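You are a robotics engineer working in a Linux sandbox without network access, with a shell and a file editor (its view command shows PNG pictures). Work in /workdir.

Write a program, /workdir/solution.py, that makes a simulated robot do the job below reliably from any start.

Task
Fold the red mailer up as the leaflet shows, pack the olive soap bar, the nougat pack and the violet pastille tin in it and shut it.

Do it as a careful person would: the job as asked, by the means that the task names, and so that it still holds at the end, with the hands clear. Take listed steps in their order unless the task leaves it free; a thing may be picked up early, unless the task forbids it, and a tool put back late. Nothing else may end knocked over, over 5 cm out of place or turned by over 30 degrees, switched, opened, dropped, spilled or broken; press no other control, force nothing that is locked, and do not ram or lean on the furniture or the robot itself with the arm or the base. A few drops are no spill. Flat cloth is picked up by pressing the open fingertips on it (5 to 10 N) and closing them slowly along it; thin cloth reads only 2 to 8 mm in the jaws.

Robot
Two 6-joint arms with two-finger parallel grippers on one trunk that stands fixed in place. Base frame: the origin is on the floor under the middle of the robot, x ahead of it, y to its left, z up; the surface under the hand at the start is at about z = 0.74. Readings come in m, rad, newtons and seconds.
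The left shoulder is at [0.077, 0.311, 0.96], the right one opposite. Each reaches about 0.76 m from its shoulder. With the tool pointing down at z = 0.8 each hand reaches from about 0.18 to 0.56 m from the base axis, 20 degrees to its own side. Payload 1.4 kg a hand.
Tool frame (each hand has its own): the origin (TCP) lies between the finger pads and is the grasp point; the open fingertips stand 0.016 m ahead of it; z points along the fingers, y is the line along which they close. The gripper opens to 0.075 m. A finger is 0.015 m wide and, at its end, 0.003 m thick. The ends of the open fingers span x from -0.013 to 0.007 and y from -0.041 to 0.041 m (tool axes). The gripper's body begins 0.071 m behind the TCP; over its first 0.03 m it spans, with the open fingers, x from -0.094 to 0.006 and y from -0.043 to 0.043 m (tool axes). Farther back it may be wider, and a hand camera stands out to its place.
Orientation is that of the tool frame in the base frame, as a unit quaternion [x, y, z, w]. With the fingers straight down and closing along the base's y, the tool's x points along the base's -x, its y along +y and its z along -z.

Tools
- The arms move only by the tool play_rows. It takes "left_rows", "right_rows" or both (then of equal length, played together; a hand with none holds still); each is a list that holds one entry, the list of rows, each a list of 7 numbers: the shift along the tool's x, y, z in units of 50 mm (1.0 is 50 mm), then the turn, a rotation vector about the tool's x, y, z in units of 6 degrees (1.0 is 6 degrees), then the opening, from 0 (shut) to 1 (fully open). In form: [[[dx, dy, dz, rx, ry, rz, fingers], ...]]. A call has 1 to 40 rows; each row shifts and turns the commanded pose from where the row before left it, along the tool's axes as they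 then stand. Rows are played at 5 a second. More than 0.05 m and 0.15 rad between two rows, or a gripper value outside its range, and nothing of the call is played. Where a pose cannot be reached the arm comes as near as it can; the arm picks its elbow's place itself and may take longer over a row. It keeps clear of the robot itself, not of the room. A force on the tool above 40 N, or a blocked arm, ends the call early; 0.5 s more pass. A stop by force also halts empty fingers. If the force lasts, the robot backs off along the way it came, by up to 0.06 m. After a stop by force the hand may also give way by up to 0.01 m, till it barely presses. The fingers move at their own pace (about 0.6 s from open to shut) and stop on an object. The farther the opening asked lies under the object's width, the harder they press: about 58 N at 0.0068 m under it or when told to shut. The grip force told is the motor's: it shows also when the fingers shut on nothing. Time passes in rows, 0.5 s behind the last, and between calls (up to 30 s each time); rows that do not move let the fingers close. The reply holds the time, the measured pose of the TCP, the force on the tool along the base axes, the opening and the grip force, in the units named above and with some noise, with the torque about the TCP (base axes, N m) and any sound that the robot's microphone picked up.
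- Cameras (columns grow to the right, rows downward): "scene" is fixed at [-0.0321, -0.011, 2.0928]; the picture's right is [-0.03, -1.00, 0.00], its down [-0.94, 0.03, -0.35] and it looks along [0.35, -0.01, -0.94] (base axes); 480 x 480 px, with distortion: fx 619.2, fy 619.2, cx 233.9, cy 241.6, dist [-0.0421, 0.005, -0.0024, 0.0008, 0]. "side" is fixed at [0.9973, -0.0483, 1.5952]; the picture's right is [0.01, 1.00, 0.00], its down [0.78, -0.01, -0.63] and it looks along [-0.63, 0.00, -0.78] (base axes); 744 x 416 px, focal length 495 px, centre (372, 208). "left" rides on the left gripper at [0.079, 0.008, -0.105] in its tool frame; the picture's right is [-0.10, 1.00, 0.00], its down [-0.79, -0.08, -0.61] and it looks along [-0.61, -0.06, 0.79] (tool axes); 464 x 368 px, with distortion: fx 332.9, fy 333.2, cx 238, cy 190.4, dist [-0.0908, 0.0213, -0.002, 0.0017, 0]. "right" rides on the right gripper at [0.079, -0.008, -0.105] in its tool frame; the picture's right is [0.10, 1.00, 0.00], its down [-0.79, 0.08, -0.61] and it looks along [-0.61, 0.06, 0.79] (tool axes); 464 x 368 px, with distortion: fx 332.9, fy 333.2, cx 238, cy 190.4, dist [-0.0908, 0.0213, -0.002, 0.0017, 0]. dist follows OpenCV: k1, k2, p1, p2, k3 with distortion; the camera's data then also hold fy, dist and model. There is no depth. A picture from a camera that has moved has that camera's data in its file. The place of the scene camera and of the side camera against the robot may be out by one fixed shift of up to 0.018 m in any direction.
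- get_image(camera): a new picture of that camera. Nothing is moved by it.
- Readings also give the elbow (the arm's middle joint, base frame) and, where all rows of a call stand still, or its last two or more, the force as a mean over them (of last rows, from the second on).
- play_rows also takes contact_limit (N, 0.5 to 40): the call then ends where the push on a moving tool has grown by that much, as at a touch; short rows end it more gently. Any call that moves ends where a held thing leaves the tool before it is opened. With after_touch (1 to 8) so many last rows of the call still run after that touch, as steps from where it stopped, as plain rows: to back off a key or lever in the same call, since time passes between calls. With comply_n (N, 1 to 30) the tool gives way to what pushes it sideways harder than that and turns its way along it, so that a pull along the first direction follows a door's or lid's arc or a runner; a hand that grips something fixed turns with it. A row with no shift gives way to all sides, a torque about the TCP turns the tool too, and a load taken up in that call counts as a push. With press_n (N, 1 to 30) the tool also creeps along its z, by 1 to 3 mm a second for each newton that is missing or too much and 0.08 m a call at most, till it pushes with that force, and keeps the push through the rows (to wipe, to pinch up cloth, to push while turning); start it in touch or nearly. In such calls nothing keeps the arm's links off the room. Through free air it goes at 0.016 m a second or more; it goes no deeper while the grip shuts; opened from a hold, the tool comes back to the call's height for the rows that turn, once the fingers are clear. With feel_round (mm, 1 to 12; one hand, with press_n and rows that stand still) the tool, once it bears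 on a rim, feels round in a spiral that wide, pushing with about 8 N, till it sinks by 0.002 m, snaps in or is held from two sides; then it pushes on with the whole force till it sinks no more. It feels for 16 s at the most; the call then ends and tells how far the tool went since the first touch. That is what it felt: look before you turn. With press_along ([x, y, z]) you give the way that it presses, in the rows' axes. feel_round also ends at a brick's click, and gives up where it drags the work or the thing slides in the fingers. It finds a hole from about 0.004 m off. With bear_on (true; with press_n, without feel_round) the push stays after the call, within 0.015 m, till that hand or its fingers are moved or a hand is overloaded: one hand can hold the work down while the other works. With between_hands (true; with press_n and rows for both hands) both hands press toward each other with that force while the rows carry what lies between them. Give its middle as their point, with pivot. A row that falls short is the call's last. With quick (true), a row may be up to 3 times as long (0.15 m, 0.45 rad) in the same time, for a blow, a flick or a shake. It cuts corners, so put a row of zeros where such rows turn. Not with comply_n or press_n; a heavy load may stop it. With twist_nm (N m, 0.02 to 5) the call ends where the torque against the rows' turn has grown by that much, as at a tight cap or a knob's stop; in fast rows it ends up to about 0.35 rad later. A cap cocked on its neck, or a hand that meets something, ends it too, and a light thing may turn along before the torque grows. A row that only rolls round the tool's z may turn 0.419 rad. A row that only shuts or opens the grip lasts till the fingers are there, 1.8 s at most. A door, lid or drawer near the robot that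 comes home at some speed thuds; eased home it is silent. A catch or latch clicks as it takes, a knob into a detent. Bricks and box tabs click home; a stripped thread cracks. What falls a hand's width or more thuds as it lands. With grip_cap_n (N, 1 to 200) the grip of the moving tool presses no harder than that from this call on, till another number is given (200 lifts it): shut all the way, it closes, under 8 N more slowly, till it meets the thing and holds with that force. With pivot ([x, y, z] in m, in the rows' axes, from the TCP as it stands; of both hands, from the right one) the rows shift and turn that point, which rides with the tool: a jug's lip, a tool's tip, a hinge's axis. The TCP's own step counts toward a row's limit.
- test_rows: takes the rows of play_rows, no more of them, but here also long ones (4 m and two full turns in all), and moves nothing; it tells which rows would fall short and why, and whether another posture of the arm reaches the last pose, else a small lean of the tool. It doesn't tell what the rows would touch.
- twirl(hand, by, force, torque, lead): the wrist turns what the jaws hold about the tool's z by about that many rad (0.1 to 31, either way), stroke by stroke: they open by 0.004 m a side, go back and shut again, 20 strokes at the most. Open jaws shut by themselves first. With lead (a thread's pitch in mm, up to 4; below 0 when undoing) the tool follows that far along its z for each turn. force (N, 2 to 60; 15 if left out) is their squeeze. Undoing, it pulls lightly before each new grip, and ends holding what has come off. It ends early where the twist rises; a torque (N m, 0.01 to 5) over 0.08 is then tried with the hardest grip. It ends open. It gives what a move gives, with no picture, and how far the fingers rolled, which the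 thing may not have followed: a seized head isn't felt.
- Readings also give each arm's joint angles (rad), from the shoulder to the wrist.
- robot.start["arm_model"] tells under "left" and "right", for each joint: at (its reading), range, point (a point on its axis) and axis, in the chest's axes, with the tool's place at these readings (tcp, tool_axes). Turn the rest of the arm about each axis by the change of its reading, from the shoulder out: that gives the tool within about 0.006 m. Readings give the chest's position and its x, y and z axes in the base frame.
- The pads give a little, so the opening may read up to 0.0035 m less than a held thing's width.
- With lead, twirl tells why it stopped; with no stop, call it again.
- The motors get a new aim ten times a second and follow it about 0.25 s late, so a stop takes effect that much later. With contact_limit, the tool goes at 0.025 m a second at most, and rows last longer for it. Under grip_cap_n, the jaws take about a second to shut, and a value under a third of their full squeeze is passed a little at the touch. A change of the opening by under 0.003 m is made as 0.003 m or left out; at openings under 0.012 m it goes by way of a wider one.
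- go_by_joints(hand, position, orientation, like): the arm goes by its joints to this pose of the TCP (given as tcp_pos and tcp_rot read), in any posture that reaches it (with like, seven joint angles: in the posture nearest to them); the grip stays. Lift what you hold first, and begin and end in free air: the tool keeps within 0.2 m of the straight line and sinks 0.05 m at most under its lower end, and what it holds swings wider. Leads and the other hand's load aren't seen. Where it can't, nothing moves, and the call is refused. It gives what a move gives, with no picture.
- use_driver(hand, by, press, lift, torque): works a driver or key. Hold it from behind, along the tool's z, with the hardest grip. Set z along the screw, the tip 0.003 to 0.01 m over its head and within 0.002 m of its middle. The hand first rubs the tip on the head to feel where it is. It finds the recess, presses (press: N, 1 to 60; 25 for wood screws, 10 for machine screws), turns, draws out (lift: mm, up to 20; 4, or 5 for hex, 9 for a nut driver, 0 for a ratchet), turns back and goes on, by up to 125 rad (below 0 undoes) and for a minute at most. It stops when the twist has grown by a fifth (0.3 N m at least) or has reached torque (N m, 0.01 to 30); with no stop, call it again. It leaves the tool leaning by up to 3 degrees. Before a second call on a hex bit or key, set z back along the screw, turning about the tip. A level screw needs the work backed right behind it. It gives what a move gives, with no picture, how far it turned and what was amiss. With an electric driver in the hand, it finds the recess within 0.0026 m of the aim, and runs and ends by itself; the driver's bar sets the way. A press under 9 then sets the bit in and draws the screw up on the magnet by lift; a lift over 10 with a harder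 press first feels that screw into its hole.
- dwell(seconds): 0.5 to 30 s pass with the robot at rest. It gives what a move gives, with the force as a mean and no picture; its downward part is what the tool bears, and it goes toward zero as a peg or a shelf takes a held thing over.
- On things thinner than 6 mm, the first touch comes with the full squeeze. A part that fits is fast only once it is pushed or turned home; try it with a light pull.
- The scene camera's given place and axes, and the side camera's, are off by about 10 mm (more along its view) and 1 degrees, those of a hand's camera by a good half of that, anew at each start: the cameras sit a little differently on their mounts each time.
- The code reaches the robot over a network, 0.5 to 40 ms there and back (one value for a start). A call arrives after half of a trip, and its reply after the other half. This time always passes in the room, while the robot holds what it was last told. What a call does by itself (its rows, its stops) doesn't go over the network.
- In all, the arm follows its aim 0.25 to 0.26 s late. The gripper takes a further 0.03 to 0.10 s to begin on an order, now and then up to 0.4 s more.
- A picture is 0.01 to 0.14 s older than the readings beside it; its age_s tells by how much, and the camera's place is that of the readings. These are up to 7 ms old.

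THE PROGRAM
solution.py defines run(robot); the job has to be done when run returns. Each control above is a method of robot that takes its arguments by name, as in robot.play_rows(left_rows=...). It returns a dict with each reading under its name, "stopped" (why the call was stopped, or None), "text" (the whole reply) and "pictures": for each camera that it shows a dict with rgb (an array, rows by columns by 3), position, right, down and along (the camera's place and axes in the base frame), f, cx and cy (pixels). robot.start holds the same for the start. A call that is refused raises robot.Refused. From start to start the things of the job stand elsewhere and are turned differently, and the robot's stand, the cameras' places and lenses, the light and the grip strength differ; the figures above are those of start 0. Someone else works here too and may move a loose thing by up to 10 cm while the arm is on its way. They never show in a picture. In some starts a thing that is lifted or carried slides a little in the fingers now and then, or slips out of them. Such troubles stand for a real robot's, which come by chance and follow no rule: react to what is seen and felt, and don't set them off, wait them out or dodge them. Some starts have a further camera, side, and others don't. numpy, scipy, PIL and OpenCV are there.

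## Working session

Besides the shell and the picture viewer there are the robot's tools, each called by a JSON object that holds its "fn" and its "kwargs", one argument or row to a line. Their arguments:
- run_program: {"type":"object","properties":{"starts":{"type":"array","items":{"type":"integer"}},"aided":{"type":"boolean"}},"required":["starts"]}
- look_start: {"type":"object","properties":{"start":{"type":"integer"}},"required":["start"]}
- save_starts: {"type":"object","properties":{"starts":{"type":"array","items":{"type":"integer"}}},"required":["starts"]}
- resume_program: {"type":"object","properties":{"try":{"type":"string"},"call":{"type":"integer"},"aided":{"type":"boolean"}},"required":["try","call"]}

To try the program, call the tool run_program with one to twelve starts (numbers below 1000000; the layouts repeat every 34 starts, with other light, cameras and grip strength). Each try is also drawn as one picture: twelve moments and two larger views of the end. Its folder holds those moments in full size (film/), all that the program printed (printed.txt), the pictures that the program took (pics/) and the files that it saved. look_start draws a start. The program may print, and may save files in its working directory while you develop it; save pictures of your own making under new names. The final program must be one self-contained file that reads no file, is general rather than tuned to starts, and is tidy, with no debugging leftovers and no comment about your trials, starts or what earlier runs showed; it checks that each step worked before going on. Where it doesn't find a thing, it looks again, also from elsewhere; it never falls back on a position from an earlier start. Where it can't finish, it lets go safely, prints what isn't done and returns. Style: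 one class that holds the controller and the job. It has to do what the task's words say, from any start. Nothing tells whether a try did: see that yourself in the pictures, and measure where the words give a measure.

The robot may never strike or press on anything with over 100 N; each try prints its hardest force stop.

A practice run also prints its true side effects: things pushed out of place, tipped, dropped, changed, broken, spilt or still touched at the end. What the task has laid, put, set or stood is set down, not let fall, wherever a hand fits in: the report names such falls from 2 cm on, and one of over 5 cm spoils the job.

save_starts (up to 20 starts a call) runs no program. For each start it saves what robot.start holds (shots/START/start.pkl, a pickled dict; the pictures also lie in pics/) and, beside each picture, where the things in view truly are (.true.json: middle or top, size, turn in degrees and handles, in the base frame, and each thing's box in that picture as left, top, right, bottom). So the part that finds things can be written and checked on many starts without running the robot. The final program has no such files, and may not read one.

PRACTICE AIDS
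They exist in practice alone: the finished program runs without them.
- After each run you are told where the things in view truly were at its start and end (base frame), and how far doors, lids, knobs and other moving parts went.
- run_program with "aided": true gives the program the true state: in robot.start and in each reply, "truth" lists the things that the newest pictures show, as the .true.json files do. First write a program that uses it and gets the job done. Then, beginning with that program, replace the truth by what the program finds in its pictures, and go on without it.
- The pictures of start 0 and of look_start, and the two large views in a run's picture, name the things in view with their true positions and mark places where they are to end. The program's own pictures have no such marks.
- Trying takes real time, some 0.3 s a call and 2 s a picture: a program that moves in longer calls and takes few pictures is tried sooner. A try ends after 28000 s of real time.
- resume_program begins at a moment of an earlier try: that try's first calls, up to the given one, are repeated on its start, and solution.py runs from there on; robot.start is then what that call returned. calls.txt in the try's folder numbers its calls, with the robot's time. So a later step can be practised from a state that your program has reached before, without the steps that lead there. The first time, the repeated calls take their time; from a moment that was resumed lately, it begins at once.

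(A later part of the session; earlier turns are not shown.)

```bash
cd /workdir; cat src/00_head.py src/10_arm.py src/15_hand.py
```

```text
"""Folds the red mailer as its leaflet shows, packs the three goods into it and shuts it.

Places on the mailer are given in its own frame: a runs from the middle of the floor toward the lid, b to the left,
z up from the table. Angles are in degrees unless they are joint angles.
"""
import collections
import contextlib
import functools
import itertools
import re

import cv2
import numpy as np
from scipy.ndimage import binary_fill_holes, distance_transform_edt, map_coordinates, median_filter, minimum_filter
from scipy.optimize import least_squares, minimize
from scipy.spatial import ConvexHull, KDTree
from scipy.spatial.transform import Rotation

TABLE = 0.74
CARD = 0.003
SIDE = {'left': 1.0, 'right': -1.0}
OTHER = {'left': 'right', 'right': 'left'}

# The arm: joint ranges (the elbow is never quite stretched), link masses (kg), the motors' stiffness (N m per rad), and
# how far each joint gives under load unseen by its motor (rad per N m).
JOINT_LOW = np.array([-2.583, -1.536, 0.55, -1.536, 0.035, -2.059])
JOINT_HIGH = np.array([3.019, 2.059, 3.054, 1.536, 3.107, 2.059])
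LINK_MASS = np.array([1.2, 1.0, 0.4, 0.8])
JOINT_STIFFNESS = np.array([55.0, 78.0, 54.0, 14.0, 11.5, 11.5])
JOINT_GIVE = np.radians([0.0, 0.06, 0.1, 0.35, 0.0, 0.0])
ON_ARM = np.insert(np.eye(5)[1:], 1, [(0, 0.6, 0.4, 0, 0), (0, 0.3, 0.7, 0, 0)], axis=0)
TOOL_DOWN = np.diag([-1.0, 1.0, -1.0])
TIP = np.array([0.001, 0.0, 0.016])
WRIST_TO_TIP = np.array([0.044, 0.0, 0.1663]) + TIP
JAW = 0.075
FREE = np.zeros(3)
UP = np.array([0.0, 0.0, 1.0])

# The goods: width and length, and their colours against the table's (log of red/green, green/blue and green).
GOODS = {
    'soap bar': (0.046, 0.07, [(-0.28, 0.14, 0.0)]),
    'nougat pack': (0.032, 0.095, [(-0.17, -0.22, 0.42), (0.12, 0.25, 0.15)]),
    'pastille tin': (0.05, 0.05, [(0.05, -0.62, -0.1), (0.1, -0.95, -0.5)]),
}
THICK = 0.017
# How each is packed: where (a, b) it comes down, how far it then slides toward the back, the heading of its length, the
# tool's pitch, the tilt that keeps the hand off the walls, and the grip (N). The tuck flap needs room along the front,
# the wings along the sides.
Packing = collections.namedtuple('Packing', 'a b slide heading pitch tilt grip')
PACKING = {
    'soap bar': Packing(0.004, 0.048, 0.003, 0, 33, 18, 10),
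    'nougat pack': Packing(0.028, -0.029, 0.004, 90, 18, 20, 6.5),
    'pastille tin': Packing(-0.018, -0.03, 0.008, 0, 22, 0, 10),
}
# How an ear or a wing is pushed round: the fingertips' a on it, then for each key its angle, their b and the tool's yaw.
TUCKS = {
    'back ear': (0.074, [(0, 0.13, 0), (33, 0.13, 0), (90, 0.127, 16), (153, 0.127, 38)]),
    'front ear': (-0.074, [(0, 0.13, 0), (33, 0.13, 0), (90, 0.127, 12), (151, 0.127, 19)]),
    'wing': (0.17, [(0, 0.117, 36), (25, 0.12, 36), (60, 0.13, 36), (156, 0.126, 38)]),
}
# The nooks in the blank's outline that a fingertip fits into: a, b (mm), the heading in which each opens, and the panel
# that has to lie flat for it.
NOOKS = [(-112, 0, 180, 'front')] + [(a, s * b, s * out, panel) for s in (1, -1) for a, b, out, panel in (
    (-61.5, 145.5, 135, 'front'), (61.5, 145.5, 45, 'floor'), (121.5, 106, 80, 'lid'), (223, 84.5, 55, 'lid'))]
# What each step asks of the place where it is done, in their order: the mailer's possible headings, how far it turns
# from there, how far left of the bare strip's middle it should be, whether the lid stands up, the hand at work, the pose
# of the hand that holds, and the hardest poses of the one at work. A pose is a, b, z (mm), yaw, pitch and roll. A step
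# on the right side is given as its mirror image on the left.
EARS = (range(-16, 17, 4), [0], 0, True, 'left', [(-54, 20, 39, 90, 25, 0), (-54, 20, 109, 90, 25, 0)],
        [(83, 170, 36, 0, 0, -62), (83, 134, 18, 0, 0, -62), (-92, 159, 34, 0, 0, -62)])
WALL = (range(-8, 25, 4), [0], 0, True, 'left', [(-54, -50, 109, 90, 40, 0), (-54, -50, 39, 90, 40, 0)],
        [(8, 235, 2, 18, -12, -12), (107, 162, 153, -10, 0, -62), (-22, 209, 80, 0, 33, -51), (0, 79, 28, 0, 33, 14)])
WING = (range(-12, 21, 4), [0], 0, True, 'left', [(-54, -50, 109, 90, 40, 0), (-54, -50, 39, 90, 40, 0)],
        [(70, 145, 135, 36, 0, -62), (26, 50, 122, 36, 0, -62), (-30, 160, 160, 36, 0, -62)])
STATIONS = {
    'blank': (range(-78, -53, 4), [-8, 8], 0.06, False, 'left', [(139, -26, 73, 90, 22, 40), (97, 0, 3, 90, 22, 40)],
              [(-135, 30, 2, 72, -12, -12), (-109, 15, 44, 72, -12, -12), (-72, 23, 6, 71, -8, -16), (-88, 22, 58, 91, 37, -41),
               (96, 19, 164, 90, 38, -30)]),
    'overbend': (range(-115, -94, 5), [0, 15, 30, 45], 0.06, False, 'left', [], [(-22, 30, 22, 90, 38, 57), (-54, 30, 39, 90, 38, 0)]),
    'back': (range(-40, -14, 5), [-45, -30, -15, 0, 15], 0.03, False, 'right', [(0, 196, 83, 0, 15, 0), (0, 196, 3, 0, 15, 0)],
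             [(181, -160, 89, 10, 0, 62), (187, -85, 80, 10, 0, 62), (-14, -40, 45, 10, 0, 35)]),
    'left ears': EARS, 'right ears': EARS, 'right wall': WALL, 'left wall': WALL,
    'packing': (range(-12, 13, 4), [0], 0, True, 'left', [(32, -23, 20, 90, 18, -20), (11, -23, 108, 90, 18, -20)],
                [(0, 51, 25, 0, 33, 18), (0, 35, 108, 0, 33, 18), (-19, -30, 100, 0, 22, 0)]),
    'left wing': WING, 'right wing': WING,
    'lid': (range(-8, 17, 4), [0], 0.06, False, 'left', [], [(54, 56, 238, -90, 36, 0), (42, 15, 172, -90, 36, 78), (-10, 15, 161, -90, 36, 73)]),
}


def turn(axis, degrees):
    """Rotation matrix about an axis, given as 'x', 'y', 'z' or a unit vector."""
    axis = np.eye(3)['xyz'.index(axis)] if isinstance(axis, str) else np.asarray(axis, float)
    return cv2.Rodrigues(axis * np.radians(degrees))[0]


def about(axis, angles):
    """Rotation matrices about axis 0, 1 or 2, one for each of the angles (rad)."""
    i, j = (axis + 1) % 3, (axis + 2) % 3
    matrices = np.zeros((*np.shape(angles), 3, 3))
    matrices[..., axis, axis] = 1
    matrices[..., i, i] = matrices[..., j, j] = np.cos(angles)
    matrices[..., j, i] = np.sin(angles)
    matrices[..., i, j] = -matrices[..., j, i]
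    return matrices


def spin(vector):
    """Rotation matrix of a rotation vector."""
    return cv2.Rodrigues(np.asarray(vector, float))[0]


def spin_of(matrix):
    """Rotation vector of a rotation matrix."""
    return Rotation.from_matrix(matrix).as_rotvec()


def wrap(degrees, period=360.0):
    return (degrees + period / 2) % period - period / 2


def cutting_pattern():
    """Each panel's parent, the way (a, b) it points from its crease, the crease's place and its outline, in metres."""
    def whole(half):
        return half + [(a, -b) for a, b in reversed(half) if b]

    notch = [(-106.6, 0), (-108.3, 6), (-112.6, 9.6), (-117.2, 10.5)]
    panels = {
        'floor': (None, (-1, 0), -54, whole([(-54, 93.3), (54, 93.3)])),
        'front': ('floor', (-1, 0), 54, whole(notch + [(-117.2, 90), (-54, 90)])),
        'back': ('floor', (1, 0), 54, whole([(54, 90), (117, 90)])),
        'lid': ('back', (1, 0), 117, whole([(117, 82), (221.6, 82)])),
        'flap': ('lid', (1, 0), 221.6,
                 whole([(221.6, 77.7), (259, 77.7), (270, 74.2), (277.3, 65.6), (279.5, 56.4)])),
    }
    ear = [(56.8, 90), (56.8, 136), (61, 140.1), (99.3, 140.1), (113.6, 114.8), (115.2, 90)]
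    halves = {
        'front ear': ('front', 90, [(-a, b) for a, b in ear]),
        'back ear': ('back', 90, ear),
        'outer': ('floor', 93.3, [(-55.8, 93.3), (-55.8, 157.5), (55.8, 157.5), (55.8, 93.3)]),
        'top': ('{} outer', 156.3, [(-51.8, 156.3), (-51.6, 163), (51.6, 163), (51.8, 156.3)]),
        'inner': ('{} top', 163, [(-51.6, 163), (-48.5, 223.8), (48.5, 223.8), (51.6, 163)]),
        'wing': ('lid', 82, [(118.3, 82), (119.7, 90), (124.8, 101), (134, 113.2), (148, 125.8), (164.2, 136.3),
                             (197, 136.3), (216, 82)]),
    }
    for (side, sign), (name, (parent, crease, outline)) in itertools.product(SIDE.items(), halves.items()):
        panels[f'{side} {name}'] = (parent.format(side), (0, sign), crease, [(a, sign * b) for a, b in outline])
    return {name: (parent, np.array([*way, 0.0]), crease / 1000, np.array([(a, b, 0.0) for a, b in outline]) / 1000)
            for name, (parent, way, crease, outline) in panels.items()}


PANELS = cutting_pattern()


class Hindered(Exception):
    """One attempt at a step went wrong."""


class MailerJob:
    def __init__(self, robot):
        self.robot = robot
        self.reading = robot.start
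        self.offset = {hand: np.zeros(6) for hand in SIDE}
        self.base = {hand: (np.zeros(3), np.eye(3)) for hand in SIDE}
        self.sent = {hand: self.read_pose(hand) for hand in SIDE}
        self.trim = dict.fromkeys(SIDE, np.zeros(6))
        self.goal = {hand: (*self.pose(hand), self.width(hand) / JAW, FREE) for hand in SIDE}
        self.stations = {}
        self.seating = None
        self.load = None
        self.latched = dict.fromkeys(SIDE, False)
        self.mount = {}
        for name, picture in robot.start['pictures'].items():
            place, axes = self.stated_pose(picture)
            tip, tool = self.read_pose(name) if name in SIDE else (np.zeros(3), np.eye(3))
            self.mount[name] = (tool.T @ (place - tip), tool.T @ axes)
        self.fixed = [name for name in self.mount if name not in SIDE]
        self.box = np.zeros(3)
        self.fold = dict.fromkeys(PANELS, 0.0)
        self.rim = self.rim_points()
        self.wood = dict.fromkeys(self.mount, np.array([0.26, 0.41, 4.87]))
        self.near, self.left, self.right, self.far = 0.0, 0.7, -0.7, np.array([(-1.0, 1.2), (1.0, 1.2)])
        self.goods, self.packed, self.carried, self.decoys = {}, {}, set(), collections.defaultdict(list)
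        self.chance = np.random.default_rng(0)

    # ------------------------------------------------------------------ the arms' geometry

    @staticmethod
    def forward(hand, joints):
        """Fingertip, tool axes and the places of shoulder, elbow, both wrist joints and the motor that juts out there."""
        s, joints = SIDE[hand], np.moveaxis(joints, -1, 0)
        axes = about(2, -s * joints[0])
        shoulder = np.array([0.06, 0.3 * s, 0.96]) + axes @ [0.02, 0, 0]
        axes = axes @ about(1, joints[1])
        elbow = shoulder + axes @ [0, 0, 0.264]
        axes = axes @ about(1, joints[2] - np.pi / 2)
        knuckle = elbow + axes @ [0.245, 0, 0.06]
        axes = axes @ about(1, joints[3] - np.pi / 2)
        wrist, motor = knuckle + axes @ [0, 0, -0.074], knuckle + axes @ [0.085, 0, -0.074]
        axes = axes @ about(0, s * (joints[4] - np.pi / 2)) @ about(2, s * joints[5]) @ TOOL_DOWN
        return wrist + axes @ WRIST_TO_TIP, axes, np.stack([shoulder, elbow, knuckle, wrist, motor], axis=-2)

    @staticmethod
    def inverse(hand, tip, axes):
        """Joint angles for a pose, or for the nearest that the arm stretches to, and by how much (rad) it falls short."""
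        s, crook = SIDE[hand], np.arctan2(0.06, 0.245)
        x, y, z = np.moveaxis(tip - axes @ WRIST_TO_TIP - [0.06, 0.3 * s, 0.96], -1, 0)
        swing = np.arctan2(y, x)
        rest = about(2, -swing) @ axes @ TOOL_DOWN
        pitch = np.arctan2(rest[..., 0, 2], rest[..., 2, 2])
        lean = -np.arcsin(np.clip(rest[..., 1, 2], -1, 1))
        roll = np.arctan2(rest[..., 1, 0], rest[..., 1, 1])
        out, up = np.hypot(x, y) - 0.02 + 0.074 * np.sin(pitch), z + 0.074 * np.cos(pitch)
        upper, lower = 0.264, np.hypot(0.245, 0.06)
        cosine = (out ** 2 + up ** 2 - upper ** 2 - lower ** 2) / (2 * upper * lower)
        bend = np.arccos(np.clip(cosine, -1, np.cos(JOINT_LOW[2] - crook)))
        lift = np.arctan2(out, up) - np.arctan2(lower * np.sin(bend), upper + lower * np.cos(bend))
        joints = [-s * swing, lift, bend + crook, pitch + np.pi - lift - bend - crook, np.pi / 2 + s * lean, s * roll]
        return np.stack(joints, axis=-1), 3 * np.abs(cosine - np.cos(bend))

    def sag(self, hand, joints):
        """How far the links hang beyond their motors under their own weight."""
        _, axes, chain = self.forward(hand, joints)
        chain[..., 4, :] = chain[..., 3, :] + axes @ [0.02, 0, 0.12]
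        out = (chain * about(2, -SIDE[hand] * joints[..., 0])[..., None, :, 0]).sum(axis=-1)
        centres, torque = (out[..., :-1] + out[..., 1:]) / 2, np.zeros(joints.shape)
        for i in range(3):
            torque[..., i + 1] = 9.81 * (centres[..., i:] - out[..., i, None]) @ LINK_MASS[i:]
        return JOINT_GIVE * torque

    def read_joints(self, hand):
        return np.delete(self.reading[f'{hand}_joint angles'], 2)

    def read_pose(self, hand):
        """The fingertip's pose as the motors tell it."""
        return self.forward(hand, self.read_joints(hand))[:2]

    def true_pose(self, hand, joints):
        """The fingertip's true pose at these angles of the motors."""
        tip, axes, _ = self.forward(hand, joints + self.offset[hand] + self.sag(hand, joints))
        shift, tilt = self.base[hand]
        return shift + tilt @ tip, tilt @ axes

    def pose(self, hand):
        return self.true_pose(hand, self.read_joints(hand))

    def motor_joints(self, hand, tip, axes):
        """The motors' angles that bring the fingertip truly to a pose, and the least room (rad) to any limit."""
        shift, tilt = self.base[hand]
        joints, short = self.inverse(hand, (tip - shift) @ tilt, tilt.T @ axes)
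        joints = joints - self.offset[hand] - self.sag(hand, joints)
        return joints, np.minimum(joints - JOINT_LOW, JOINT_HIGH - joints).min(axis=-1) - short

    # ------------------------------------------------------------------ moving

    def take(self, reply):
        if 'left_tcp_pos' in reply:
            self.reading = reply
        if self.seating and 'click' in str(reply.get('heard')):
            self.latched[self.seating] = True
        return reply

    def force(self, hand):
        return np.array(self.reading[f'{hand}_ft_force'])

    def width(self, hand):
        return self.reading[f'{hand}_grip_width']

    def wait(self, seconds):
        if self.take(self.robot.dwell(seconds=seconds))['stopped']:
            self.sent = {hand: self.read_pose(hand) for hand in SIDE}

    def command(self, hand, tip, axes, force):
        """The pose to ask of the soft motors so that the fingertip truly comes to this one and pushes with a force."""
        joints = self.motor_joints(hand, tip, axes)[0] + self.trim[hand]
        if np.any(force):
            tip = self.forward(hand, joints)[0]
            torque = np.array([(self.forward(hand, joints + 1e-5 * unit)[0] - tip) @ force for unit in np.eye(6)]) / 1e-5
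            joints = joints + torque * (1 / JOINT_STIFFNESS + JOINT_GIVE)
        return self.forward(hand, np.clip(joints, JOINT_LOW + 0.005, JOINT_HIGH - 0.005))[:2]

    def rows(self, paths):
        """For paths of equal length: each hand's rows, the pose that each row asks for, and the pose that it serves."""
        rows, asked, served = {hand: [] for hand in paths}, {hand: [self.sent[hand]] for hand in paths}, []
        for index, poses in enumerate(zip(*paths.values())):
            steps = []
            for hand, (tip, axes, opening, force) in zip(paths, poses):
                (was_tip, was_axes), (tip, axes) = asked[hand][-1], self.command(hand, tip, axes, force)
                centre = was_tip - was_axes @ TIP
                steps.append((hand, was_axes, centre, was_axes.T @ (tip - axes @ TIP - centre),
                              spin_of(was_axes.T @ axes), float(np.clip(opening, 0, 1))))
            parts = 1 + int(max(max(np.linalg.norm(step[3]) / 0.048, np.linalg.norm(step[4]) / 0.145) for step in steps))
            served += [index] * parts
            for (hand, axes, centre, shift, rotation, opening), part in itertools.product(steps, range(parts)):
                rows[hand].append([*(spin(-rotation * part / parts) @ shift / parts / 0.05).tolist(),
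                                   *(np.degrees(rotation) / parts / 6).tolist(), opening])
                turned = axes @ spin(rotation * (part + 1) / parts)
                asked[hand].append((centre + axes @ shift * (part + 1) / parts + turned @ TIP, turned))
        return rows, asked, served

    def play(self, paths, lives=4, **options):
        """Plays a list of poses (tip, axes, opening, force) for each hand, one a row.

        It goes on after a row that falls short, and where only card has slid from the jaws."""
        length = max(map(len, paths.values()))
        paths = {hand: [(*pose, FREE)[:4] for pose in path + path[-1:] * (length - len(path))]
                 for hand, path in paths.items()}
        rows, asked, served = self.rows(paths)
        for first in range(0, len(served), 40):
            reply = self.take(self.robot.play_rows(**{f'{hand}_rows': [rows[hand][first:first + 40]] for hand in rows},
                                                   **options))
            early = reply['stopped'] or ''.join(re.findall(r'out of reach.*', reply['text']))
            row = re.search(r'row (\d+)', early)
            done = min(first + (int(row[1]) if row else 40), len(served))
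            for hand in paths:
                self.sent[hand], self.goal[hand] = asked[hand][done], paths[hand][served[done - 1]]
            if not early:
                continue
            rest = {hand: path[served[done - 1] + 1:] for hand, path in paths.items()}
            if reply['stopped']:
                self.sent = {hand: self.read_pose(hand) for hand in SIDE}
                rest = {hand: [self.goal[hand], *rest.get(hand, [])] for hand in SIDE}
            if not lives or reply['stopped'] and (self.load or 'left the tool' not in early):
                raise Hindered(early)
            if all(rest.values()):
                self.play(rest, lives - 1, **options)
            return

    def line(self, hand, way, step=0.02, swing=6.0):
        """Poses along straight lines through the way's poses; None, or a part left out, keeps what was."""
        tip, axes, opening, force = self.goal[hand]
        path = []
        for pose in way:
            to_tip, to_axes, to_opening, to_force = (
                old if new is None else new for old, new in itertools.zip_longest((tip, axes, opening, force), pose))
            rotation = spin_of(axes.T @ to_axes)
            count = int(np.ceil(max(np.linalg.norm(to_tip - tip) / step, np.linalg.norm(to_force - force) / 4,
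                                    np.degrees(np.linalg.norm(rotation)) / swing, 1) - 1e-6))
            path += [(tip + (to_tip - tip) * t, axes @ spin(rotation * t), opening + (to_opening - opening) * t,
                      force + (to_force - force) * t) for t in np.arange(1, count + 1) / count]
            tip, axes, opening, force = np.array(to_tip, float), to_axes, to_opening, np.array(to_force, float)
        return path

    def move(self, hand, *way, step=0.02, **options):
        self.play({hand: self.line(hand, way, step)}, **options)

    def shift(self, hand, by, step=0.02):
        """Eases off any force and moves the hand straight."""
        self.move(hand, (None, None, None, FREE), (self.goal[hand][0] + by,), step=step)

    def grip(self, hand, opening, **options):
        tip, axes, _, force = self.goal[hand]
        self.play({hand: [(tip, axes, opening, force)] * 2}, **options)

    def settle(self, hand, within=0.0012):
        """In free air: trims the command, joint by joint, till the hand has truly come to its goal."""
        tip, axes = self.goal[hand][:2]
        wanted, before = self.motor_joints(hand, tip, axes)[0], np.inf
        for _ in range(5):
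            miss, joints = np.linalg.norm(tip - self.pose(hand)[0]), self.read_joints(hand)
            if miss < within or np.linalg.norm(self.force(hand)) > (4 if miss > 0.025 else 10):
                break
            if miss > 0.025:
                self.sent[hand], self.trim[hand] = self.read_pose(hand), np.zeros(6)
            else:
                stuck = np.abs(joints - before) < 0.0015
                step = wanted - joints + stuck * np.clip(wanted - joints, -0.006, 0.006)
                self.trim[hand] = (self.trim[hand] + step) / max(np.abs(self.trim[hand] + step).max() / 0.05, 1)
            before = joints
            self.play({hand: [self.goal[hand]]})
        if np.linalg.norm(tip - self.pose(hand)[0]) > within + 0.007:
            raise Hindered(f'the {hand} hand does not get to its place')

    def catch_up(self, hand, way, most=8.0):
        """Under load: pushes harder along a way till the hand is at its goal."""
        for _ in range(3):
            lag, force = (self.goal[hand][0] - self.pose(hand)[0]) @ way, self.goal[hand][3]
            if abs(lag) < 0.003 or (force @ way) * np.sign(lag) >= most:
                break
            self.move(hand, (None, None, None, force + way * np.clip(180 * lag, -3, 3)))

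    def follow(self, hand, path, most):
        """Under load: takes a path a few rows at a time, and pushes the harder, up to most, the more the hand trails."""
        for first in range(0, len(path), 3):
            push = self.goal[hand][3] + 130 * (self.goal[hand][0] - self.pose(hand)[0])
            push /= max(np.linalg.norm(push) / most, 1)
            self.play({hand: [(*pose[:3], push) for pose in path[first:first + 3]]})

    def aim(self, yaw=0.0, pitch=0.0, roll=0.0):
        """Tool axes as lean gives them, in the mailer's frame."""
        return self.lean(yaw + self.box[2], pitch, roll)

    # ------------------------------------------------------------------ the hand's shape

    @staticmethod
    def finger_points(opening):
        """Points on both fingers, in tool axes from between the tips."""
        back = np.arange(0, 0.0661, 0.003)
        wide = np.interp(back, [0, 0.03, 0.048, 0.06, 0.066], [0.015, 0.036, 0.055, 0.075, 0.098])
        thick = np.interp(back, [0, 0.025, 0.05, 0.066], [0.0025, 0.007, 0.014, 0.021])
        return np.array([(0.005 - w * i, side * (opening * JAW / 2 + t * j + 1e-6), -s)
                         for s, w, t in zip(back, wide, thick) for i in np.linspace(0, 1, 5) for j in (0, 1)
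                         for side in (-1, 1)])

    @staticmethod
    @functools.cache
    def body_points():
        """Points on the gripper's body, the wrist and the camera's arm, in tool axes from between the tips."""
        block = itertools.product(np.linspace(-0.095, 0.005, 7), np.linspace(-0.043, 0.043, 6), (-0.075, -0.1, -0.117))
        ring = [(np.cos(t), np.sin(t)) for t in np.arange(8) * np.pi / 4]
        wrist = [(-0.045 + 0.033 * c, 0.033 * s, -z) for c, s in ring for z in (0.135, 0.16, 0.185, 0.21)]
        arm = [(x, 0.02 * c, -0.135 + 0.02 * s) for c, s in ring for x in (0.0, 0.025, 0.05, 0.075, 0.1)]
        return np.array([*block, *wrist, *arm])
```

```bash
cd /workdir; cat src/17_route.py src/40_fold.py src/42_plan.py
```

```text
    # ------------------------------------------------------------------ finding a way

    def card_points(self, box=None, fold=None):
        """Points all over the mailer."""
        return np.vstack([np.linspace(self.rim[name][0], self.rim[name][0].mean(axis=0), 12).reshape(-1, 3) @ axes.T + origin
                          for name, (axes, origin) in self.frames(box, fold).items()])

    @staticmethod
    def free_space(*things):
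        """A function that tells how far points are from the robot's trunk and from things given as points."""
        cell, corner, shape = 0.008, np.array([0.0, -0.72, TABLE]), (110, 180, 44)

        def cells(points):
            return tuple(np.moveaxis(np.clip(np.round((points - corner) / cell).astype(int), 0, np.array(shape) - 1), -1, 0))

        free = np.ones(shape, bool)
        free[cells(np.vstack(things))] = free[:21, 36:145, 10:17] = False
        distance = distance_transform_edt(free, sampling=cell).astype('f')
        return lambda points: distance[cells(points)]

    def surroundings(self, without=None):
        """The free space round the mailer, the goods but one, and all else."""
        return self.free_space(self.clutter(without), self.card_points())

    def ease(self, hand, tip, axes, space):
        """How easily (rad) a hand takes poses; below zero where it can't, or where its body would touch something."""
        joints, room = self.motor_joints(hand, tip, axes)
        body = tip[..., None, :] + self.body_points()[::2] @ np.swapaxes(axes, -1, -2)
        links = self.forward(hand, joints + self.offset[hand])[2][..., 2:, :]
        clear = np.minimum(space(body).min(axis=-1), space(links).min(axis=-1) - 0.04)
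        return np.min([room, 12 * (clear - 0.007), 50 * (body[..., 2].min(axis=-1) - TABLE - 0.004)], axis=0)

    def apart(self, joints):
        """How far the two arms keep from each other at these angles of their motors."""
        (left, radii), (right, _) = (self.bulk(hand, joints[hand]) for hand in SIDE)
        gaps = np.linalg.norm(left[..., :, None, :] - right[..., None, :, :], axis=-1) - radii[:, None] - radii
        return gaps.min(axis=(-1, -2))

    def bulk(self, hand, joints):
        """Centres and radii of the balls by which the robot keeps its arms apart."""
        tip, axes, chain = self.forward(hand, joints)
        on_hand = np.array([(-0.045, 0, -0.13), (-0.045, 0, -0.09), (-0.08, 0, -0.09), (-0.01, 0, -0.09), (0.04, 0, -0.13),
                            (0.08, 0, -0.125), (-0.02, 0, -0.045), (0, 0, -0.01)])
        centres = np.concatenate([ON_ARM @ chain, tip[..., None, :] + on_hand @ np.swapaxes(axes, -1, -2)], axis=-2)
        return centres, np.array([40, 40, 40, 68, 68, 37, 53, 53, 30, 30, 18, 18, 22, 16]) / 1000

    def clearance(self, hand, joints, opening, space):
        """How far the arm keeps from everything at each set of the motors' angles, limits of the joints included."""
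        shift, tilt = self.base[hand]
        tip, axes, chain = self.forward(hand, joints + self.offset[hand])
        shell = np.vstack([self.finger_points(opening)[::13], self.body_points()[::3]])
        if self.load and self.load[0] == hand:
            shell = np.vstack([shell, self.load[1][::2]])
        points = (tip[..., None, :] + shell @ np.swapaxes(axes, -1, -2)) @ tilt.T + shift
        links = ON_ARM @ chain @ tilt.T + shift
        mine, radii = self.bulk(hand, joints)
        apart = self.apart({hand: joints, OTHER[hand]: self.inverse(OTHER[hand], *self.sent[OTHER[hand]])[0]})
        folded = np.linalg.norm(mine[..., 6:, None, :] - np.linspace(chain[..., 0, :], chain[..., 1, :], 4, axis=-2)[
            ..., None, :, :], axis=-1) - radii[6:, None] - 0.04
        room = np.minimum(joints - JOINT_LOW, JOINT_HIGH - joints).min(axis=-1)
        return np.min([space(points).min(axis=-1), points[..., 2].min(axis=-1) - TABLE, space(links).min(axis=-1) - 0.04,
                       apart, folded.min(axis=(-1, -2)), 0.015 + room / 3], axis=0)

    def route(self, hand, end, margin=0.04):
        """Poses along a smooth way through the joints to a pose, bent so that it keeps clear, and a load low."""
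        first, last = (self.motor_joints(hand, *pose[:2])[0] for pose in (self.goal[hand], end))
        space, opening = self.surroundings(), max(self.goal[hand][2], end[2])
        t = np.linspace(0, 1, 31)[:, None]
        bows = np.sin(np.pi * t * [1, 2, 3]) / [1, 2, 3]

        def judge(bends):
            ways = first + t * (last - first) + bows @ bends
            steps = np.linalg.norm(np.gradient(ways, axis=-2) * [1, 1, 1, 0.5, 0.4, 0.2], axis=-1)
            clear = self.clearance(hand, ways, opening, space)
            high = np.maximum(self.forward(hand, ways)[0][..., 2] - TABLE - 0.11, 0) * bool(self.load)
            return ways, (steps + 400 * (steps + 0.02) * np.maximum(1 - clear / margin, 0) ** 3 + 4 * high).sum(axis=-1), clear

        way, cost, clear = judge(np.zeros((3, 6)))
        wanted = np.minimum(min(clear[0], clear[-1]) - 0.004 + 0.3 * np.minimum(t, 1 - t)[:, 0], 0.7 * margin)
        for spread in (0.25, 0.45, 0.7):
            if (clear >= wanted).all():
                break
            mean = np.zeros((3, 6))
            for _ in range(7):
                trials = np.vstack([mean + spread * self.chance.normal(size=(79, 3, 6)), [mean]])
                ways, costs, clears = judge(trials)
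                best = np.argsort(costs)[:10]
                mean, spread = trials[best].mean(axis=0), 0.02 + trials[best].std(axis=0)
                if costs[best[0]] < cost:
                    way, cost, clear = ways[best[0]], costs[best[0]], clears[best[0]]
        if clear.min() < min(0.008, clear[0] - 0.005, clear[-1] - 0.005):
            raise Hindered(f'the {hand} hand finds no clear way')
        poses = [self.true_pose(hand, joints) for joints in way]
        pace = np.cumsum([0] + [max(np.linalg.norm(b[0] - a[0]) / np.clip(gap, 0.02, 0.04),
                                    np.linalg.norm(spin_of(a[1].T @ b[1])) / 0.13, 1e-6)
                                for a, b, gap in zip(poses, poses[1:], clear)])
        marks = np.linspace(0, pace[-1], int(pace[-1]) + 2)[1:]
        return [(*self.true_pose(hand, joints), end[2], FREE)
                for joints in np.array([np.interp(marks, pace, column) for column in way.T]).T]

    def travel(self, hand, pose, approach=FREE):
        """Goes by a clear way to where the approach begins, and from there straight on to a pose."""
        tips = np.linspace(pose[0] - approach, pose[0], 2 + int(np.linalg.norm(approach) / 0.02))
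        self.play({hand: self.route(hand, (tips[0], *pose[1:])) + [(tip, *pose[1:3]) for tip in tips]})

    def park(self, *hands):
        for hand in hands:
            place = np.array([0.25, 0.44 * SIDE[hand], 0.97])
            if np.linalg.norm(self.goal[hand][0] - place) > 0.001:
                self.travel(hand, (place, TOOL_DOWN, self.goal[hand][2]))

    # ------------------------------------------------------------------ strokes

    def crease(self, panel, angle):
        """A panel's rotation and shift, as frames gives them, were it folded to this angle."""
        return self.frames(fold={**self.fold, panel: angle})[panel]

    @staticmethod
    def between(keys, steps):
        """Values from key to key, no step in any column larger than the one given for it."""
        keys = np.array(keys, float)
        values = [keys[0]] if len(keys) == 1 else []
        for key, following in zip(keys, keys[1:]):
            count = int(np.ceil((np.abs(following - key) / steps).max() - 1e-6))
            values += list(np.linspace(key, following, max(count, 1) + 1)[1:])
        return values

    def stroke(self, panel, edge, yaw, *keys, lift=0.0):
        """Poses in which the pad of the outer finger takes a panel round by a point (a, b) of its edge.

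        The tool's yaw is about the one given. Each key gives: the panel's angle, how far the fingertip's leading
        corner reaches past the edge, the push toward the crease, the jaws' opening, and the tool's skew against
        the edge, its pitch, and its roll toward the crease."""
        inward = -PANELS[panel][1]
        sense = inward @ turn('z', yaw)[:, 1]
        path = []
        for angle, bite, push, opening, skew, pitch, roll in self.between(keys, [4, 0.005, 3, 0.15, 7.5, 7.5, 7.5]):
            frame, origin = self.crease(panel, angle)
            axes = self.aim(yaw + sense * skew, pitch, sense * roll)
            corner = origin + frame @ [*edge, 0] + bite * self.aim(yaw, 0, sense * roll)[:, 2]
            across = axes[:, 1] * np.sign(axes[:, 1] @ frame @ (inward + UP))
            path.append((corner + 0.01 * axes[:, 0] + opening * JAW / 2 * across, axes, opening,
                         frame @ (push * inward + lift * UP)))
        return path

    def touch(self, panel, fold, spot, axes, opening=0.0, finger=0):
        """The pose in which the fingers touch a panel from outside at a spot (a, b), with the creases as in fold.

        With open jaws, finger is the side (tool y) of the one that touches."""
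        fold = {**self.fold, **fold}
        family = [panel]
        for name, (parent, *_) in PANELS.items():
            if parent in family and abs(fold[name]) < 15:
                family.append(name)
        outlines = [PANELS[name][3][:, :2].astype('f') for name in family]
        frame, origin = self.frames(fold=fold)[panel]
        points = self.finger_points(0.0)
        points = points[points[:, 1] * finger >= 0] @ axes.T @ frame + [*spot, 0]
        depth = next((point[2] for point in points[np.argsort(-points[:, 2])] if any(
            cv2.pointPolygonTest(outline, point[:2].tolist(), True) > -0.001 for outline in outlines)), 0.0)
        return origin + frame @ [*spot, -depth - CARD / 2] - finger * opening * JAW / 2 * axes[:, 1], axes, opening

    def shove(self, panel, *keys):
        """Poses in which the shut fingers push a panel round from outside.

        Each key gives: the panel's angle, the spot (a, b) of the pattern that the tips are at, and the tool's yaw,
        pitch and roll."""
        return [self.touch(panel, {panel: angle}, (a, b), self.aim(*lean))
                for angle, a, b, *lean in self.between(keys, [4, 0.012, 0.012, 7, 7, 7])]

    def roll_over(self, side, *keys):
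        """Poses in which the inner finger takes a standing side wall's inner half over and down into the box.

        Each key gives: that half's angle from upright, the finger's distance from its crease, the jaws' opening,
        the tool's roll toward the box and the finger's push."""
        s = SIDE[side]
        path = []
        for angle, reach, opening, roll, push in self.between(keys, [6, 0.006, 0.12, 6, 2]):
            fold = {f'{side} outer': 91, f'{side} top': min(angle, 90), f'{side} inner': max(angle - 90, 0)}
            pose = self.touch(f'{side} inner', fold, (0.0, s * (0.163 + reach)), self.aim(0, 33, -s * roll), opening, -s)
            path.append((*pose, push * self.frames(fold={**self.fold, **fold})[f'{side} inner'][0][:, 2]))
        return path

    def come_to(self, hand, pose, approach, within):
        """Brings a hand to a pose close to the mailer while nothing holds that, and sees that it is still there."""
        self.travel(hand, pose, approach)
        self.settle(hand, within)
        box, fold = self.box, dict(self.fold)
        self.track()
        if np.linalg.norm(self.box[:2] - box[:2]) > 0.01 or abs(wrap(self.box[2] - box[2])) > 5:
            raise Hindered('the mailer is no longer where it was')
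        self.box, self.fold = box, fold

    def pin(self, hand, panel, a, b, axes, opening=0.0, force=16.0):
        """Presses a panel flat with the fingertips."""
        frame, origin = self.frames()[panel]
        self.come_to(hand, (origin + frame @ [a, b, 0.014], axes, opening), -0.025 * UP, 0.003)
        self.move(hand, (self.at(a, b, CARD),), (None, None, None, -force * UP), step=0.006)

    def get_under(self, hand, panel, edge, yaw, push=5.5):
        """Gets a finger under the edge of a flat panel while the other hand pins the blank.

        The fingertip rocks on the table: one corner lifts the edge by friction, then the other turns in under it.
        Gives the last key of that stroke."""
        holder = OTHER[hand]
        way, crease = PANELS[panel][1:3]
        inward = turn('z', self.box[2]) @ -way
        per_mm = np.degrees(0.001 / (way[:2] @ edge - crease))
        keys = [(0, 0.0015, push, 0.55, 18, -12, 12), (8 * per_mm, 0, push, 0.55, 18, 14, 12),
                (8 * per_mm, 0, push, 0.55, -10, 20, 25), (20 * per_mm, 0, 3, 0.5, -4, 36, 36)]
        tip, axes, opening, _ = self.stroke(panel, edge, yaw, keys[0])[0]
        self.travel(hand, (tip + 0.008 * (UP - inward), axes, opening), -0.03 * UP)
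        self.settle(hand)
        self.move(hand, (tip - 0.008 * inward, None, None, -5 * UP), (tip, None, None, 2 * inward - 5 * UP), step=0.004)
        pressing = self.goal[holder][3][2] * UP
        self.play({hand: self.line(hand, [(None, None, None, push * inward - 4 * UP)]),
                   holder: self.line(holder, [(None, None, None, pressing - push / 3 * inward)])})
        if (tip - self.pose(hand)[0]) @ inward > 0.004:
            self.move(hand, (None, None, None, (push + 2) * inward - 3 * UP))
        path = self.stroke(panel, edge, yaw, *keys)
        downs = np.interp(np.arange(len(path)), [-1, 3, 7, len(path) - 1], [4, 2, 1, 0])
        self.play({hand: [(*pose[:3], pose[3] - down * UP) for pose, down in zip(path, downs)]})
        return keys[-1]

    def carry(self, hand, panel, *keys):
        """Poses in which a hand that pinches a panel moves the mailer.

        Each key gives: the mailer's pose, the floor's tilt, the panel's angle and the push down on the table."""
        frame, origin = self.frames()[panel]
        tip, axes, opening, force = self.goal[hand]
        tip, axes = frame.T @ (tip - origin), frame.T @ axes
        start = (*self.box, self.fold['floor'], self.fold[panel], -force[2])
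        path = []
        for *box, self.fold['floor'], self.fold[panel], press in self.between([start, *keys], [0.012, 0.012, 4, 4, 4, 2]):
            self.box = np.array(box)
            frame, origin = self.frames()[panel]
            path.append((origin + frame @ tip, frame @ axes, opening, -press * UP))
        return path

    def pinch_pose(self, box, side, b, pitch):
        """The pose of jaws round the front wall, with their camera to one side and b off the middle toward it."""
        frame, origin = self.frames(box)['front']
        return origin + frame @ [-0.092, side * b, 0], frame @ turn('y', -90) @ self.lean(-90 * side, pitch)

    def pinch(self, hand, *grip):
        """Pinches the raised front wall from its free edge."""
        tip, axes = self.pinch_pose(self.box, *grip)
        out = -self.frames()['front'][0][:, 0]
        self.come_to(hand, (tip + 0.04 * out, axes, 0.4), -0.02 * out, 0.002)
        self.move(hand, (tip,), (None, None, 0.0), (None,))
        if not 0.001 < self.width(hand) < 0.008:
            raise Hindered('the front wall is not in the jaws')

    def grip_lasts(self, hand, grip, boxes, space):
        """Through how many of these poses a hand can take the mailer in one grip; the fraction tells how easily."""
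        tip, axes = self.pinch_pose(np.zeros(3), *grip)
        card = KDTree(self.card_points(np.zeros(3)))
        ease = np.minimum.accumulate(np.min(
            [self.ease_at(hand, boxes, tip + up * UP, axes, space, card)[0] for up in (0, 0.06)], axis=0))
        return (ease > 0.03).sum() + min(ease[ease > 0.03].min(initial=1), 0.5)

    def slide(self, to):
        """Brings the mailer to a pose by its front wall, in as many grips as the arms' reach demands."""
        for _ in range(4):
            if np.linalg.norm(to[:2] - self.box[:2]) < 0.012 and abs(to[2] - self.box[2]) < 5:
                return
            boxes, space = np.linspace(self.box, to, 13), self.free_space(self.clutter())
            lasts, hand, grip = max((self.grip_lasts(hand, grip, boxes, space), hand, grip) for hand in SIDE
                                    for grip in itertools.product((1, -1), (0.045, 0), (10, 25, 40)))
            if lasts < 3:
                break
            self.pinch(hand, *grip)
            self.play({hand: self.carry(hand, 'front', (*boxes[int(lasts) - 1], 0, self.fold['front'], 1))})
            self.let_go(hand)
            self.park(hand)
            self.track()
            if lasts > len(boxes):
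                return
        raise Hindered('the mailer is out of reach')

    def hold(self, hand, to, b=0.05, pitch=40.0, force=13.0, front=90.0):
        """Takes the mailer by its front wall, b toward the hand's side, slides it to a pose and presses it down."""
        grip = (SIDE[hand], b, pitch)
        if self.grip_lasts(hand, grip, self.box[None], self.free_space(self.clutter())) < 1:
            self.slide(to)
        self.pinch(hand, *grip)
        self.play({hand: self.carry(hand, 'front', (*to, 0, front, 1), (*to, 0, front, force))})
        self.track()

    def let_go(self, hand, opening=0.4):
        self.move(hand, (None, None, None, FREE), (None, None, opening), (None,), (self.goal[hand][0] + 0.07 * UP,))

    def depth_in_blank(self, points, panels=PANELS):
        """How far inside these panels of the flat blank points (a, b) lie; below zero: how far outside."""
        cell, half = 0.002, 200
        shape = np.zeros((2 * half + 1,) * 2, 'u1')
        for name in panels:
            cv2.fillPoly(shape, [np.round(PANELS[name][3][:, :2] / cell + half).astype('i')], 1)
        shape = cv2.morphologyEx(shape, cv2.MORPH_CLOSE, np.ones((3, 3), 'u1'))
        depth = distance_transform_edt(shape) - distance_transform_edt(1 - shape)
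        return self.sample(depth, np.clip(points / cell + half, 0, 2 * half)) * cell

    def stances(self, hand, nook, boxes, space):
        """The best ways for a fingertip to stand in a nook while the blank goes through these poses.

        Gives for each the tool's axes, and pose by pose the motors' angles and how easily it is taken."""
        tips = boxes * [1, 1, 0] + about(2, np.radians(boxes[:, 2])) @ [nook[0] / 1000, nook[1] / 1000, TABLE]
        leans = np.array(list(itertools.product(SIDE[hand] * np.arange(-120, 61, 20), (0, -12, 12, -24, 24, -34, 34))))
        axes = np.array([self.lean(yaw, 0, roll) for yaw, roll in leans])[:, None]
        room = np.minimum(self.room_on_table(tips).min(axis=0), space(tips + 0.016 * UP) - 0.008)
        ease = np.minimum(self.ease(hand, tips, axes, space), 10 * room)
        ease[:, 0] = np.minimum(ease[:, 0], self.ease(hand, tips[0] + 0.04 * UP, axes[:, 0], space))
        ease = np.minimum.accumulate(np.minimum(ease, 0.3 - np.abs(leans[:, 1:]) / 200), axis=1)
        best = np.argsort(-(ease > 0.06).sum(axis=1) - np.maximum(ease, 0).mean(axis=1))[:8]
        return axes[best, 0], self.motor_joints(hand, tips, axes[best])[0], ease[best]

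    def nook_grip(self, boxes):
        """Through how many of these poses two fingertips can take the blank between them, and their nooks and axes."""
        card, frames = self.card_points(), self.frames()
        space = self.free_space(self.clutter(), card[card[:, 2] > TABLE + 0.02])
        nooks = [nook for nook in NOOKS if frames[nook[3]][0][2, 2] > 0.99]
        stances = {(hand, nook): self.stances(hand, nook, boxes, space) for hand in SIDE for nook in nooks}
        best = (0, 0, None)
        for left, right in itertools.permutations(nooks, 2):
            way = np.degrees(np.arctan2(left[1] - right[1], left[0] - right[0]))
            slant = max(abs(wrap(way - left[2])), abs(wrap(way + 180 - right[2])))
            if slant > 46:
                continue
            axes, joints, ease = zip(stances['left', left], stances['right', right])
            apart = self.apart({'left': joints[0][:, None], 'right': joints[1]})
            ease = np.minimum.accumulate(np.minimum(np.minimum(ease[0][:, None], ease[1]), 5 * apart), axis=-1)
            lasts = (ease > 0.06).sum(axis=-1)
            scores = lasts * (1 - max(slant - 36, 0) / 25) + 10 * np.where(ease > 0.06, ease, 0.3).min(axis=-1) * (lasts > 0)
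            i, j = np.unravel_index(scores.argmax(), scores.shape)
            best = max(best, (scores[i, j], lasts[i, j], {'left': (left, axes[0][i]), 'right': (right, axes[1][j])}),
                       key=lambda choice: choice[0])
        return best[1:]

    def drag(self, boxes, grip):
        """Slides the flat blank through these poses between two fingertips that stand on the table in its nooks."""
        def place(hand, out=0.0):
            (a, b, heading, _), axes = grip[hand]
            return self.at(a / 1000, b / 1000, 0) + out * turn('z', self.box[2] + heading)[:, 0] + 0.0025 * axes[:, 0]

        def push(hand):
            across = place(OTHER[hand]) - place(hand)
            return 3 * across / np.linalg.norm(across) - 3.5 * UP

        for hand in SIDE:
            self.come_to(hand, (place(hand, 0.014) + 0.012 * UP, grip[hand][1], 0.0), -0.03 * UP, 0.002)
        paths = {hand: self.line(hand, [(place(hand, 0.014),), (None, None, None, -3.5 * UP), (None,),
                                        (place(hand), None, None, push(hand)), (None,)], 0.0061) for hand in SIDE}
        self.play(paths)
        paths = {hand: [path[-1]] for hand, path in paths.items()}
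        for self.box in self.between(boxes, [0.008, 0.008, 2.5]):
            for hand, path in paths.items():
                way = place(hand) - path[-1][0]
                path.append((place(hand), grip[hand][1], 0.0, push(hand) + 2.5 * way / (np.linalg.norm(way) + 0.001)))
        self.play(paths)
        self.play({hand: self.line(hand, [(None, None, None, FREE), (place(hand, 0.008) + 0.008 * UP,),
                                          (place(hand, 0.008) + 0.04 * UP,)]) for hand in SIDE})


    # ------------------------------------------------------------------ where the work is done

    def blank_outline(self, box, panels=PANELS):
        return np.vstack([self.rim[name][0][::3] for name in panels]) @ turn('z', box[2]).T + [*box[:2], 0]

    def ease_at(self, hand, boxes, tip, axes, space, card):
        """For the mailer at each of these poses: how easily a hand takes a pose that goes with it, and by which joints."""
        turns, places = about(2, np.radians(boxes[:, 2])), boxes * [1, 1, 0]
        tip, axes = places + turns @ tip, turns @ axes
        joints = self.motor_joints(hand, tip, axes)[0]
        links = (self.forward(hand, joints + self.offset[hand])[2][:, 2:] - places[:, None]) @ turns
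        return np.minimum(self.ease(hand, tip, axes, space), 0.1 + 12 * (card.query(links)[0].min(axis=1) - 0.04)), joints

    def plan_station(self, name, space):
        """The mailer's pose in which the arms most easily reach all that a step asks, with room on the table."""
        headings, sweep, aside, standing, worker, holding, working = STATIONS[name]
        m = -1 if name.startswith('right') else 1
        hands = (OTHER[worker], worker)[::m]
        boxes = np.array(list(itertools.product(np.arange(0.33, 0.49, 0.01), np.arange(-0.13, 0.131, 0.01), headings))) * [1, 1, m]
        card = KDTree(self.card_points(np.zeros(3), {**dict.fromkeys(PANELS, 0), 'back': 85 * standing}))
        margins, joints, footing = [], {}, [(-0.045, 0.09, 0), (-0.045, -0.09, 0)]
        for hand, poses in zip(hands, (holding, working)):
            for pose in np.reshape(poses, (-1, 6)) * [0.001, 0.001 * m, 0.001, m, 1, m]:
                ease, joints[hand] = self.ease_at(hand, boxes, pose[:3] + TABLE * UP, self.lean(*pose[3:]), space, card)
                margins += [ease, 0.2 + 10 * self.apart(joints)] if len(joints) > 1 and name != 'packing' else [ease]
                footing += [pose[:3]] * int(pose[2] < 0.005)
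        outline = np.vstack([PANELS[panel][3] for panel in PANELS if name == 'blank' or 'inner' in panel])
        for points, edges, turns in ((np.array(footing), slice(4), [0]), (outline, slice(2, 4), sweep)):
            for turned in turns:
                placed = points @ about(2, -np.radians(boxes[:, 2] + turned)) + (boxes * [1, 1, 0])[:, None]
                margins.append(0.1 + 15 * self.room_on_table(placed)[edges].min(axis=(0, 2)))
        usual = [0.41, (self.left + self.right) / 2 + aside, boxes[:, 2].mean()]
        return boxes[((np.maximum(0.3 - np.array(margins), 0) ** 3).sum(axis=0) + (boxes - usual) ** 2 @ [0.3, 0.5, 2e-5]).argmin()]

    def way_of_blank(self):
        """Poses by which the flat blank goes to its station, turning about its middle."""
        middle, goal = np.array([0.043, 0, 0]), self.stations['blank']
        start, end = (box[:2] + (turn('z', box[2]) @ middle)[:2] for box in (self.box, goal))
        turns = self.box[2] + wrap(goal[2] - self.box[2]) * np.linspace(0, 1, 25)
        way = []
        for t, heading in zip(np.linspace(0, 1, 25), turns):
            box = np.r_[start + (end - start) * t - (turn('z', heading) @ middle)[:2], heading]
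            _, _, mat, leaflet = np.minimum(self.room_on_table(self.blank_outline(box)).min(axis=1) - 0.015, 0)
            way.append(box + np.array([leaflet, -mat, 0]) * (0 < t < 1))
        return way

    def clear_of_work(self, points, steps):
        """How far points on the table keep from what the mailer, and the fingers at its edges, sweep in these steps."""
        def local(boxes):
            return np.array([(points[..., :2] - box[:2]) @ turn('z', box[2])[:2, :2] for box in boxes])

        way = self.way_of_blank() if 'blank' in steps else [self.box]
        a, b = np.moveaxis(local(self.between([way[-1], *map(self.stations.get, steps)], [0.02, 0.02, 6])), -1, 0)
        gaps = [np.hypot(np.maximum(np.abs(a) - 0.056, 0), np.maximum(np.abs(b) - 0.226, 0))]
        if 'blank' in steps:
            gaps.append(-self.depth_in_blank(local(way)))
        for step, finger in {'blank': (-0.135, 0.03), 'right wall': (0.008, -0.24), 'left wall': (0.008, 0.24)}.items():
            if step in steps:
                gaps.append(np.linalg.norm(local([self.stations[step]]) - finger, axis=-1) - 0.022)
        return np.vstack(gaps).min(axis=0)
```

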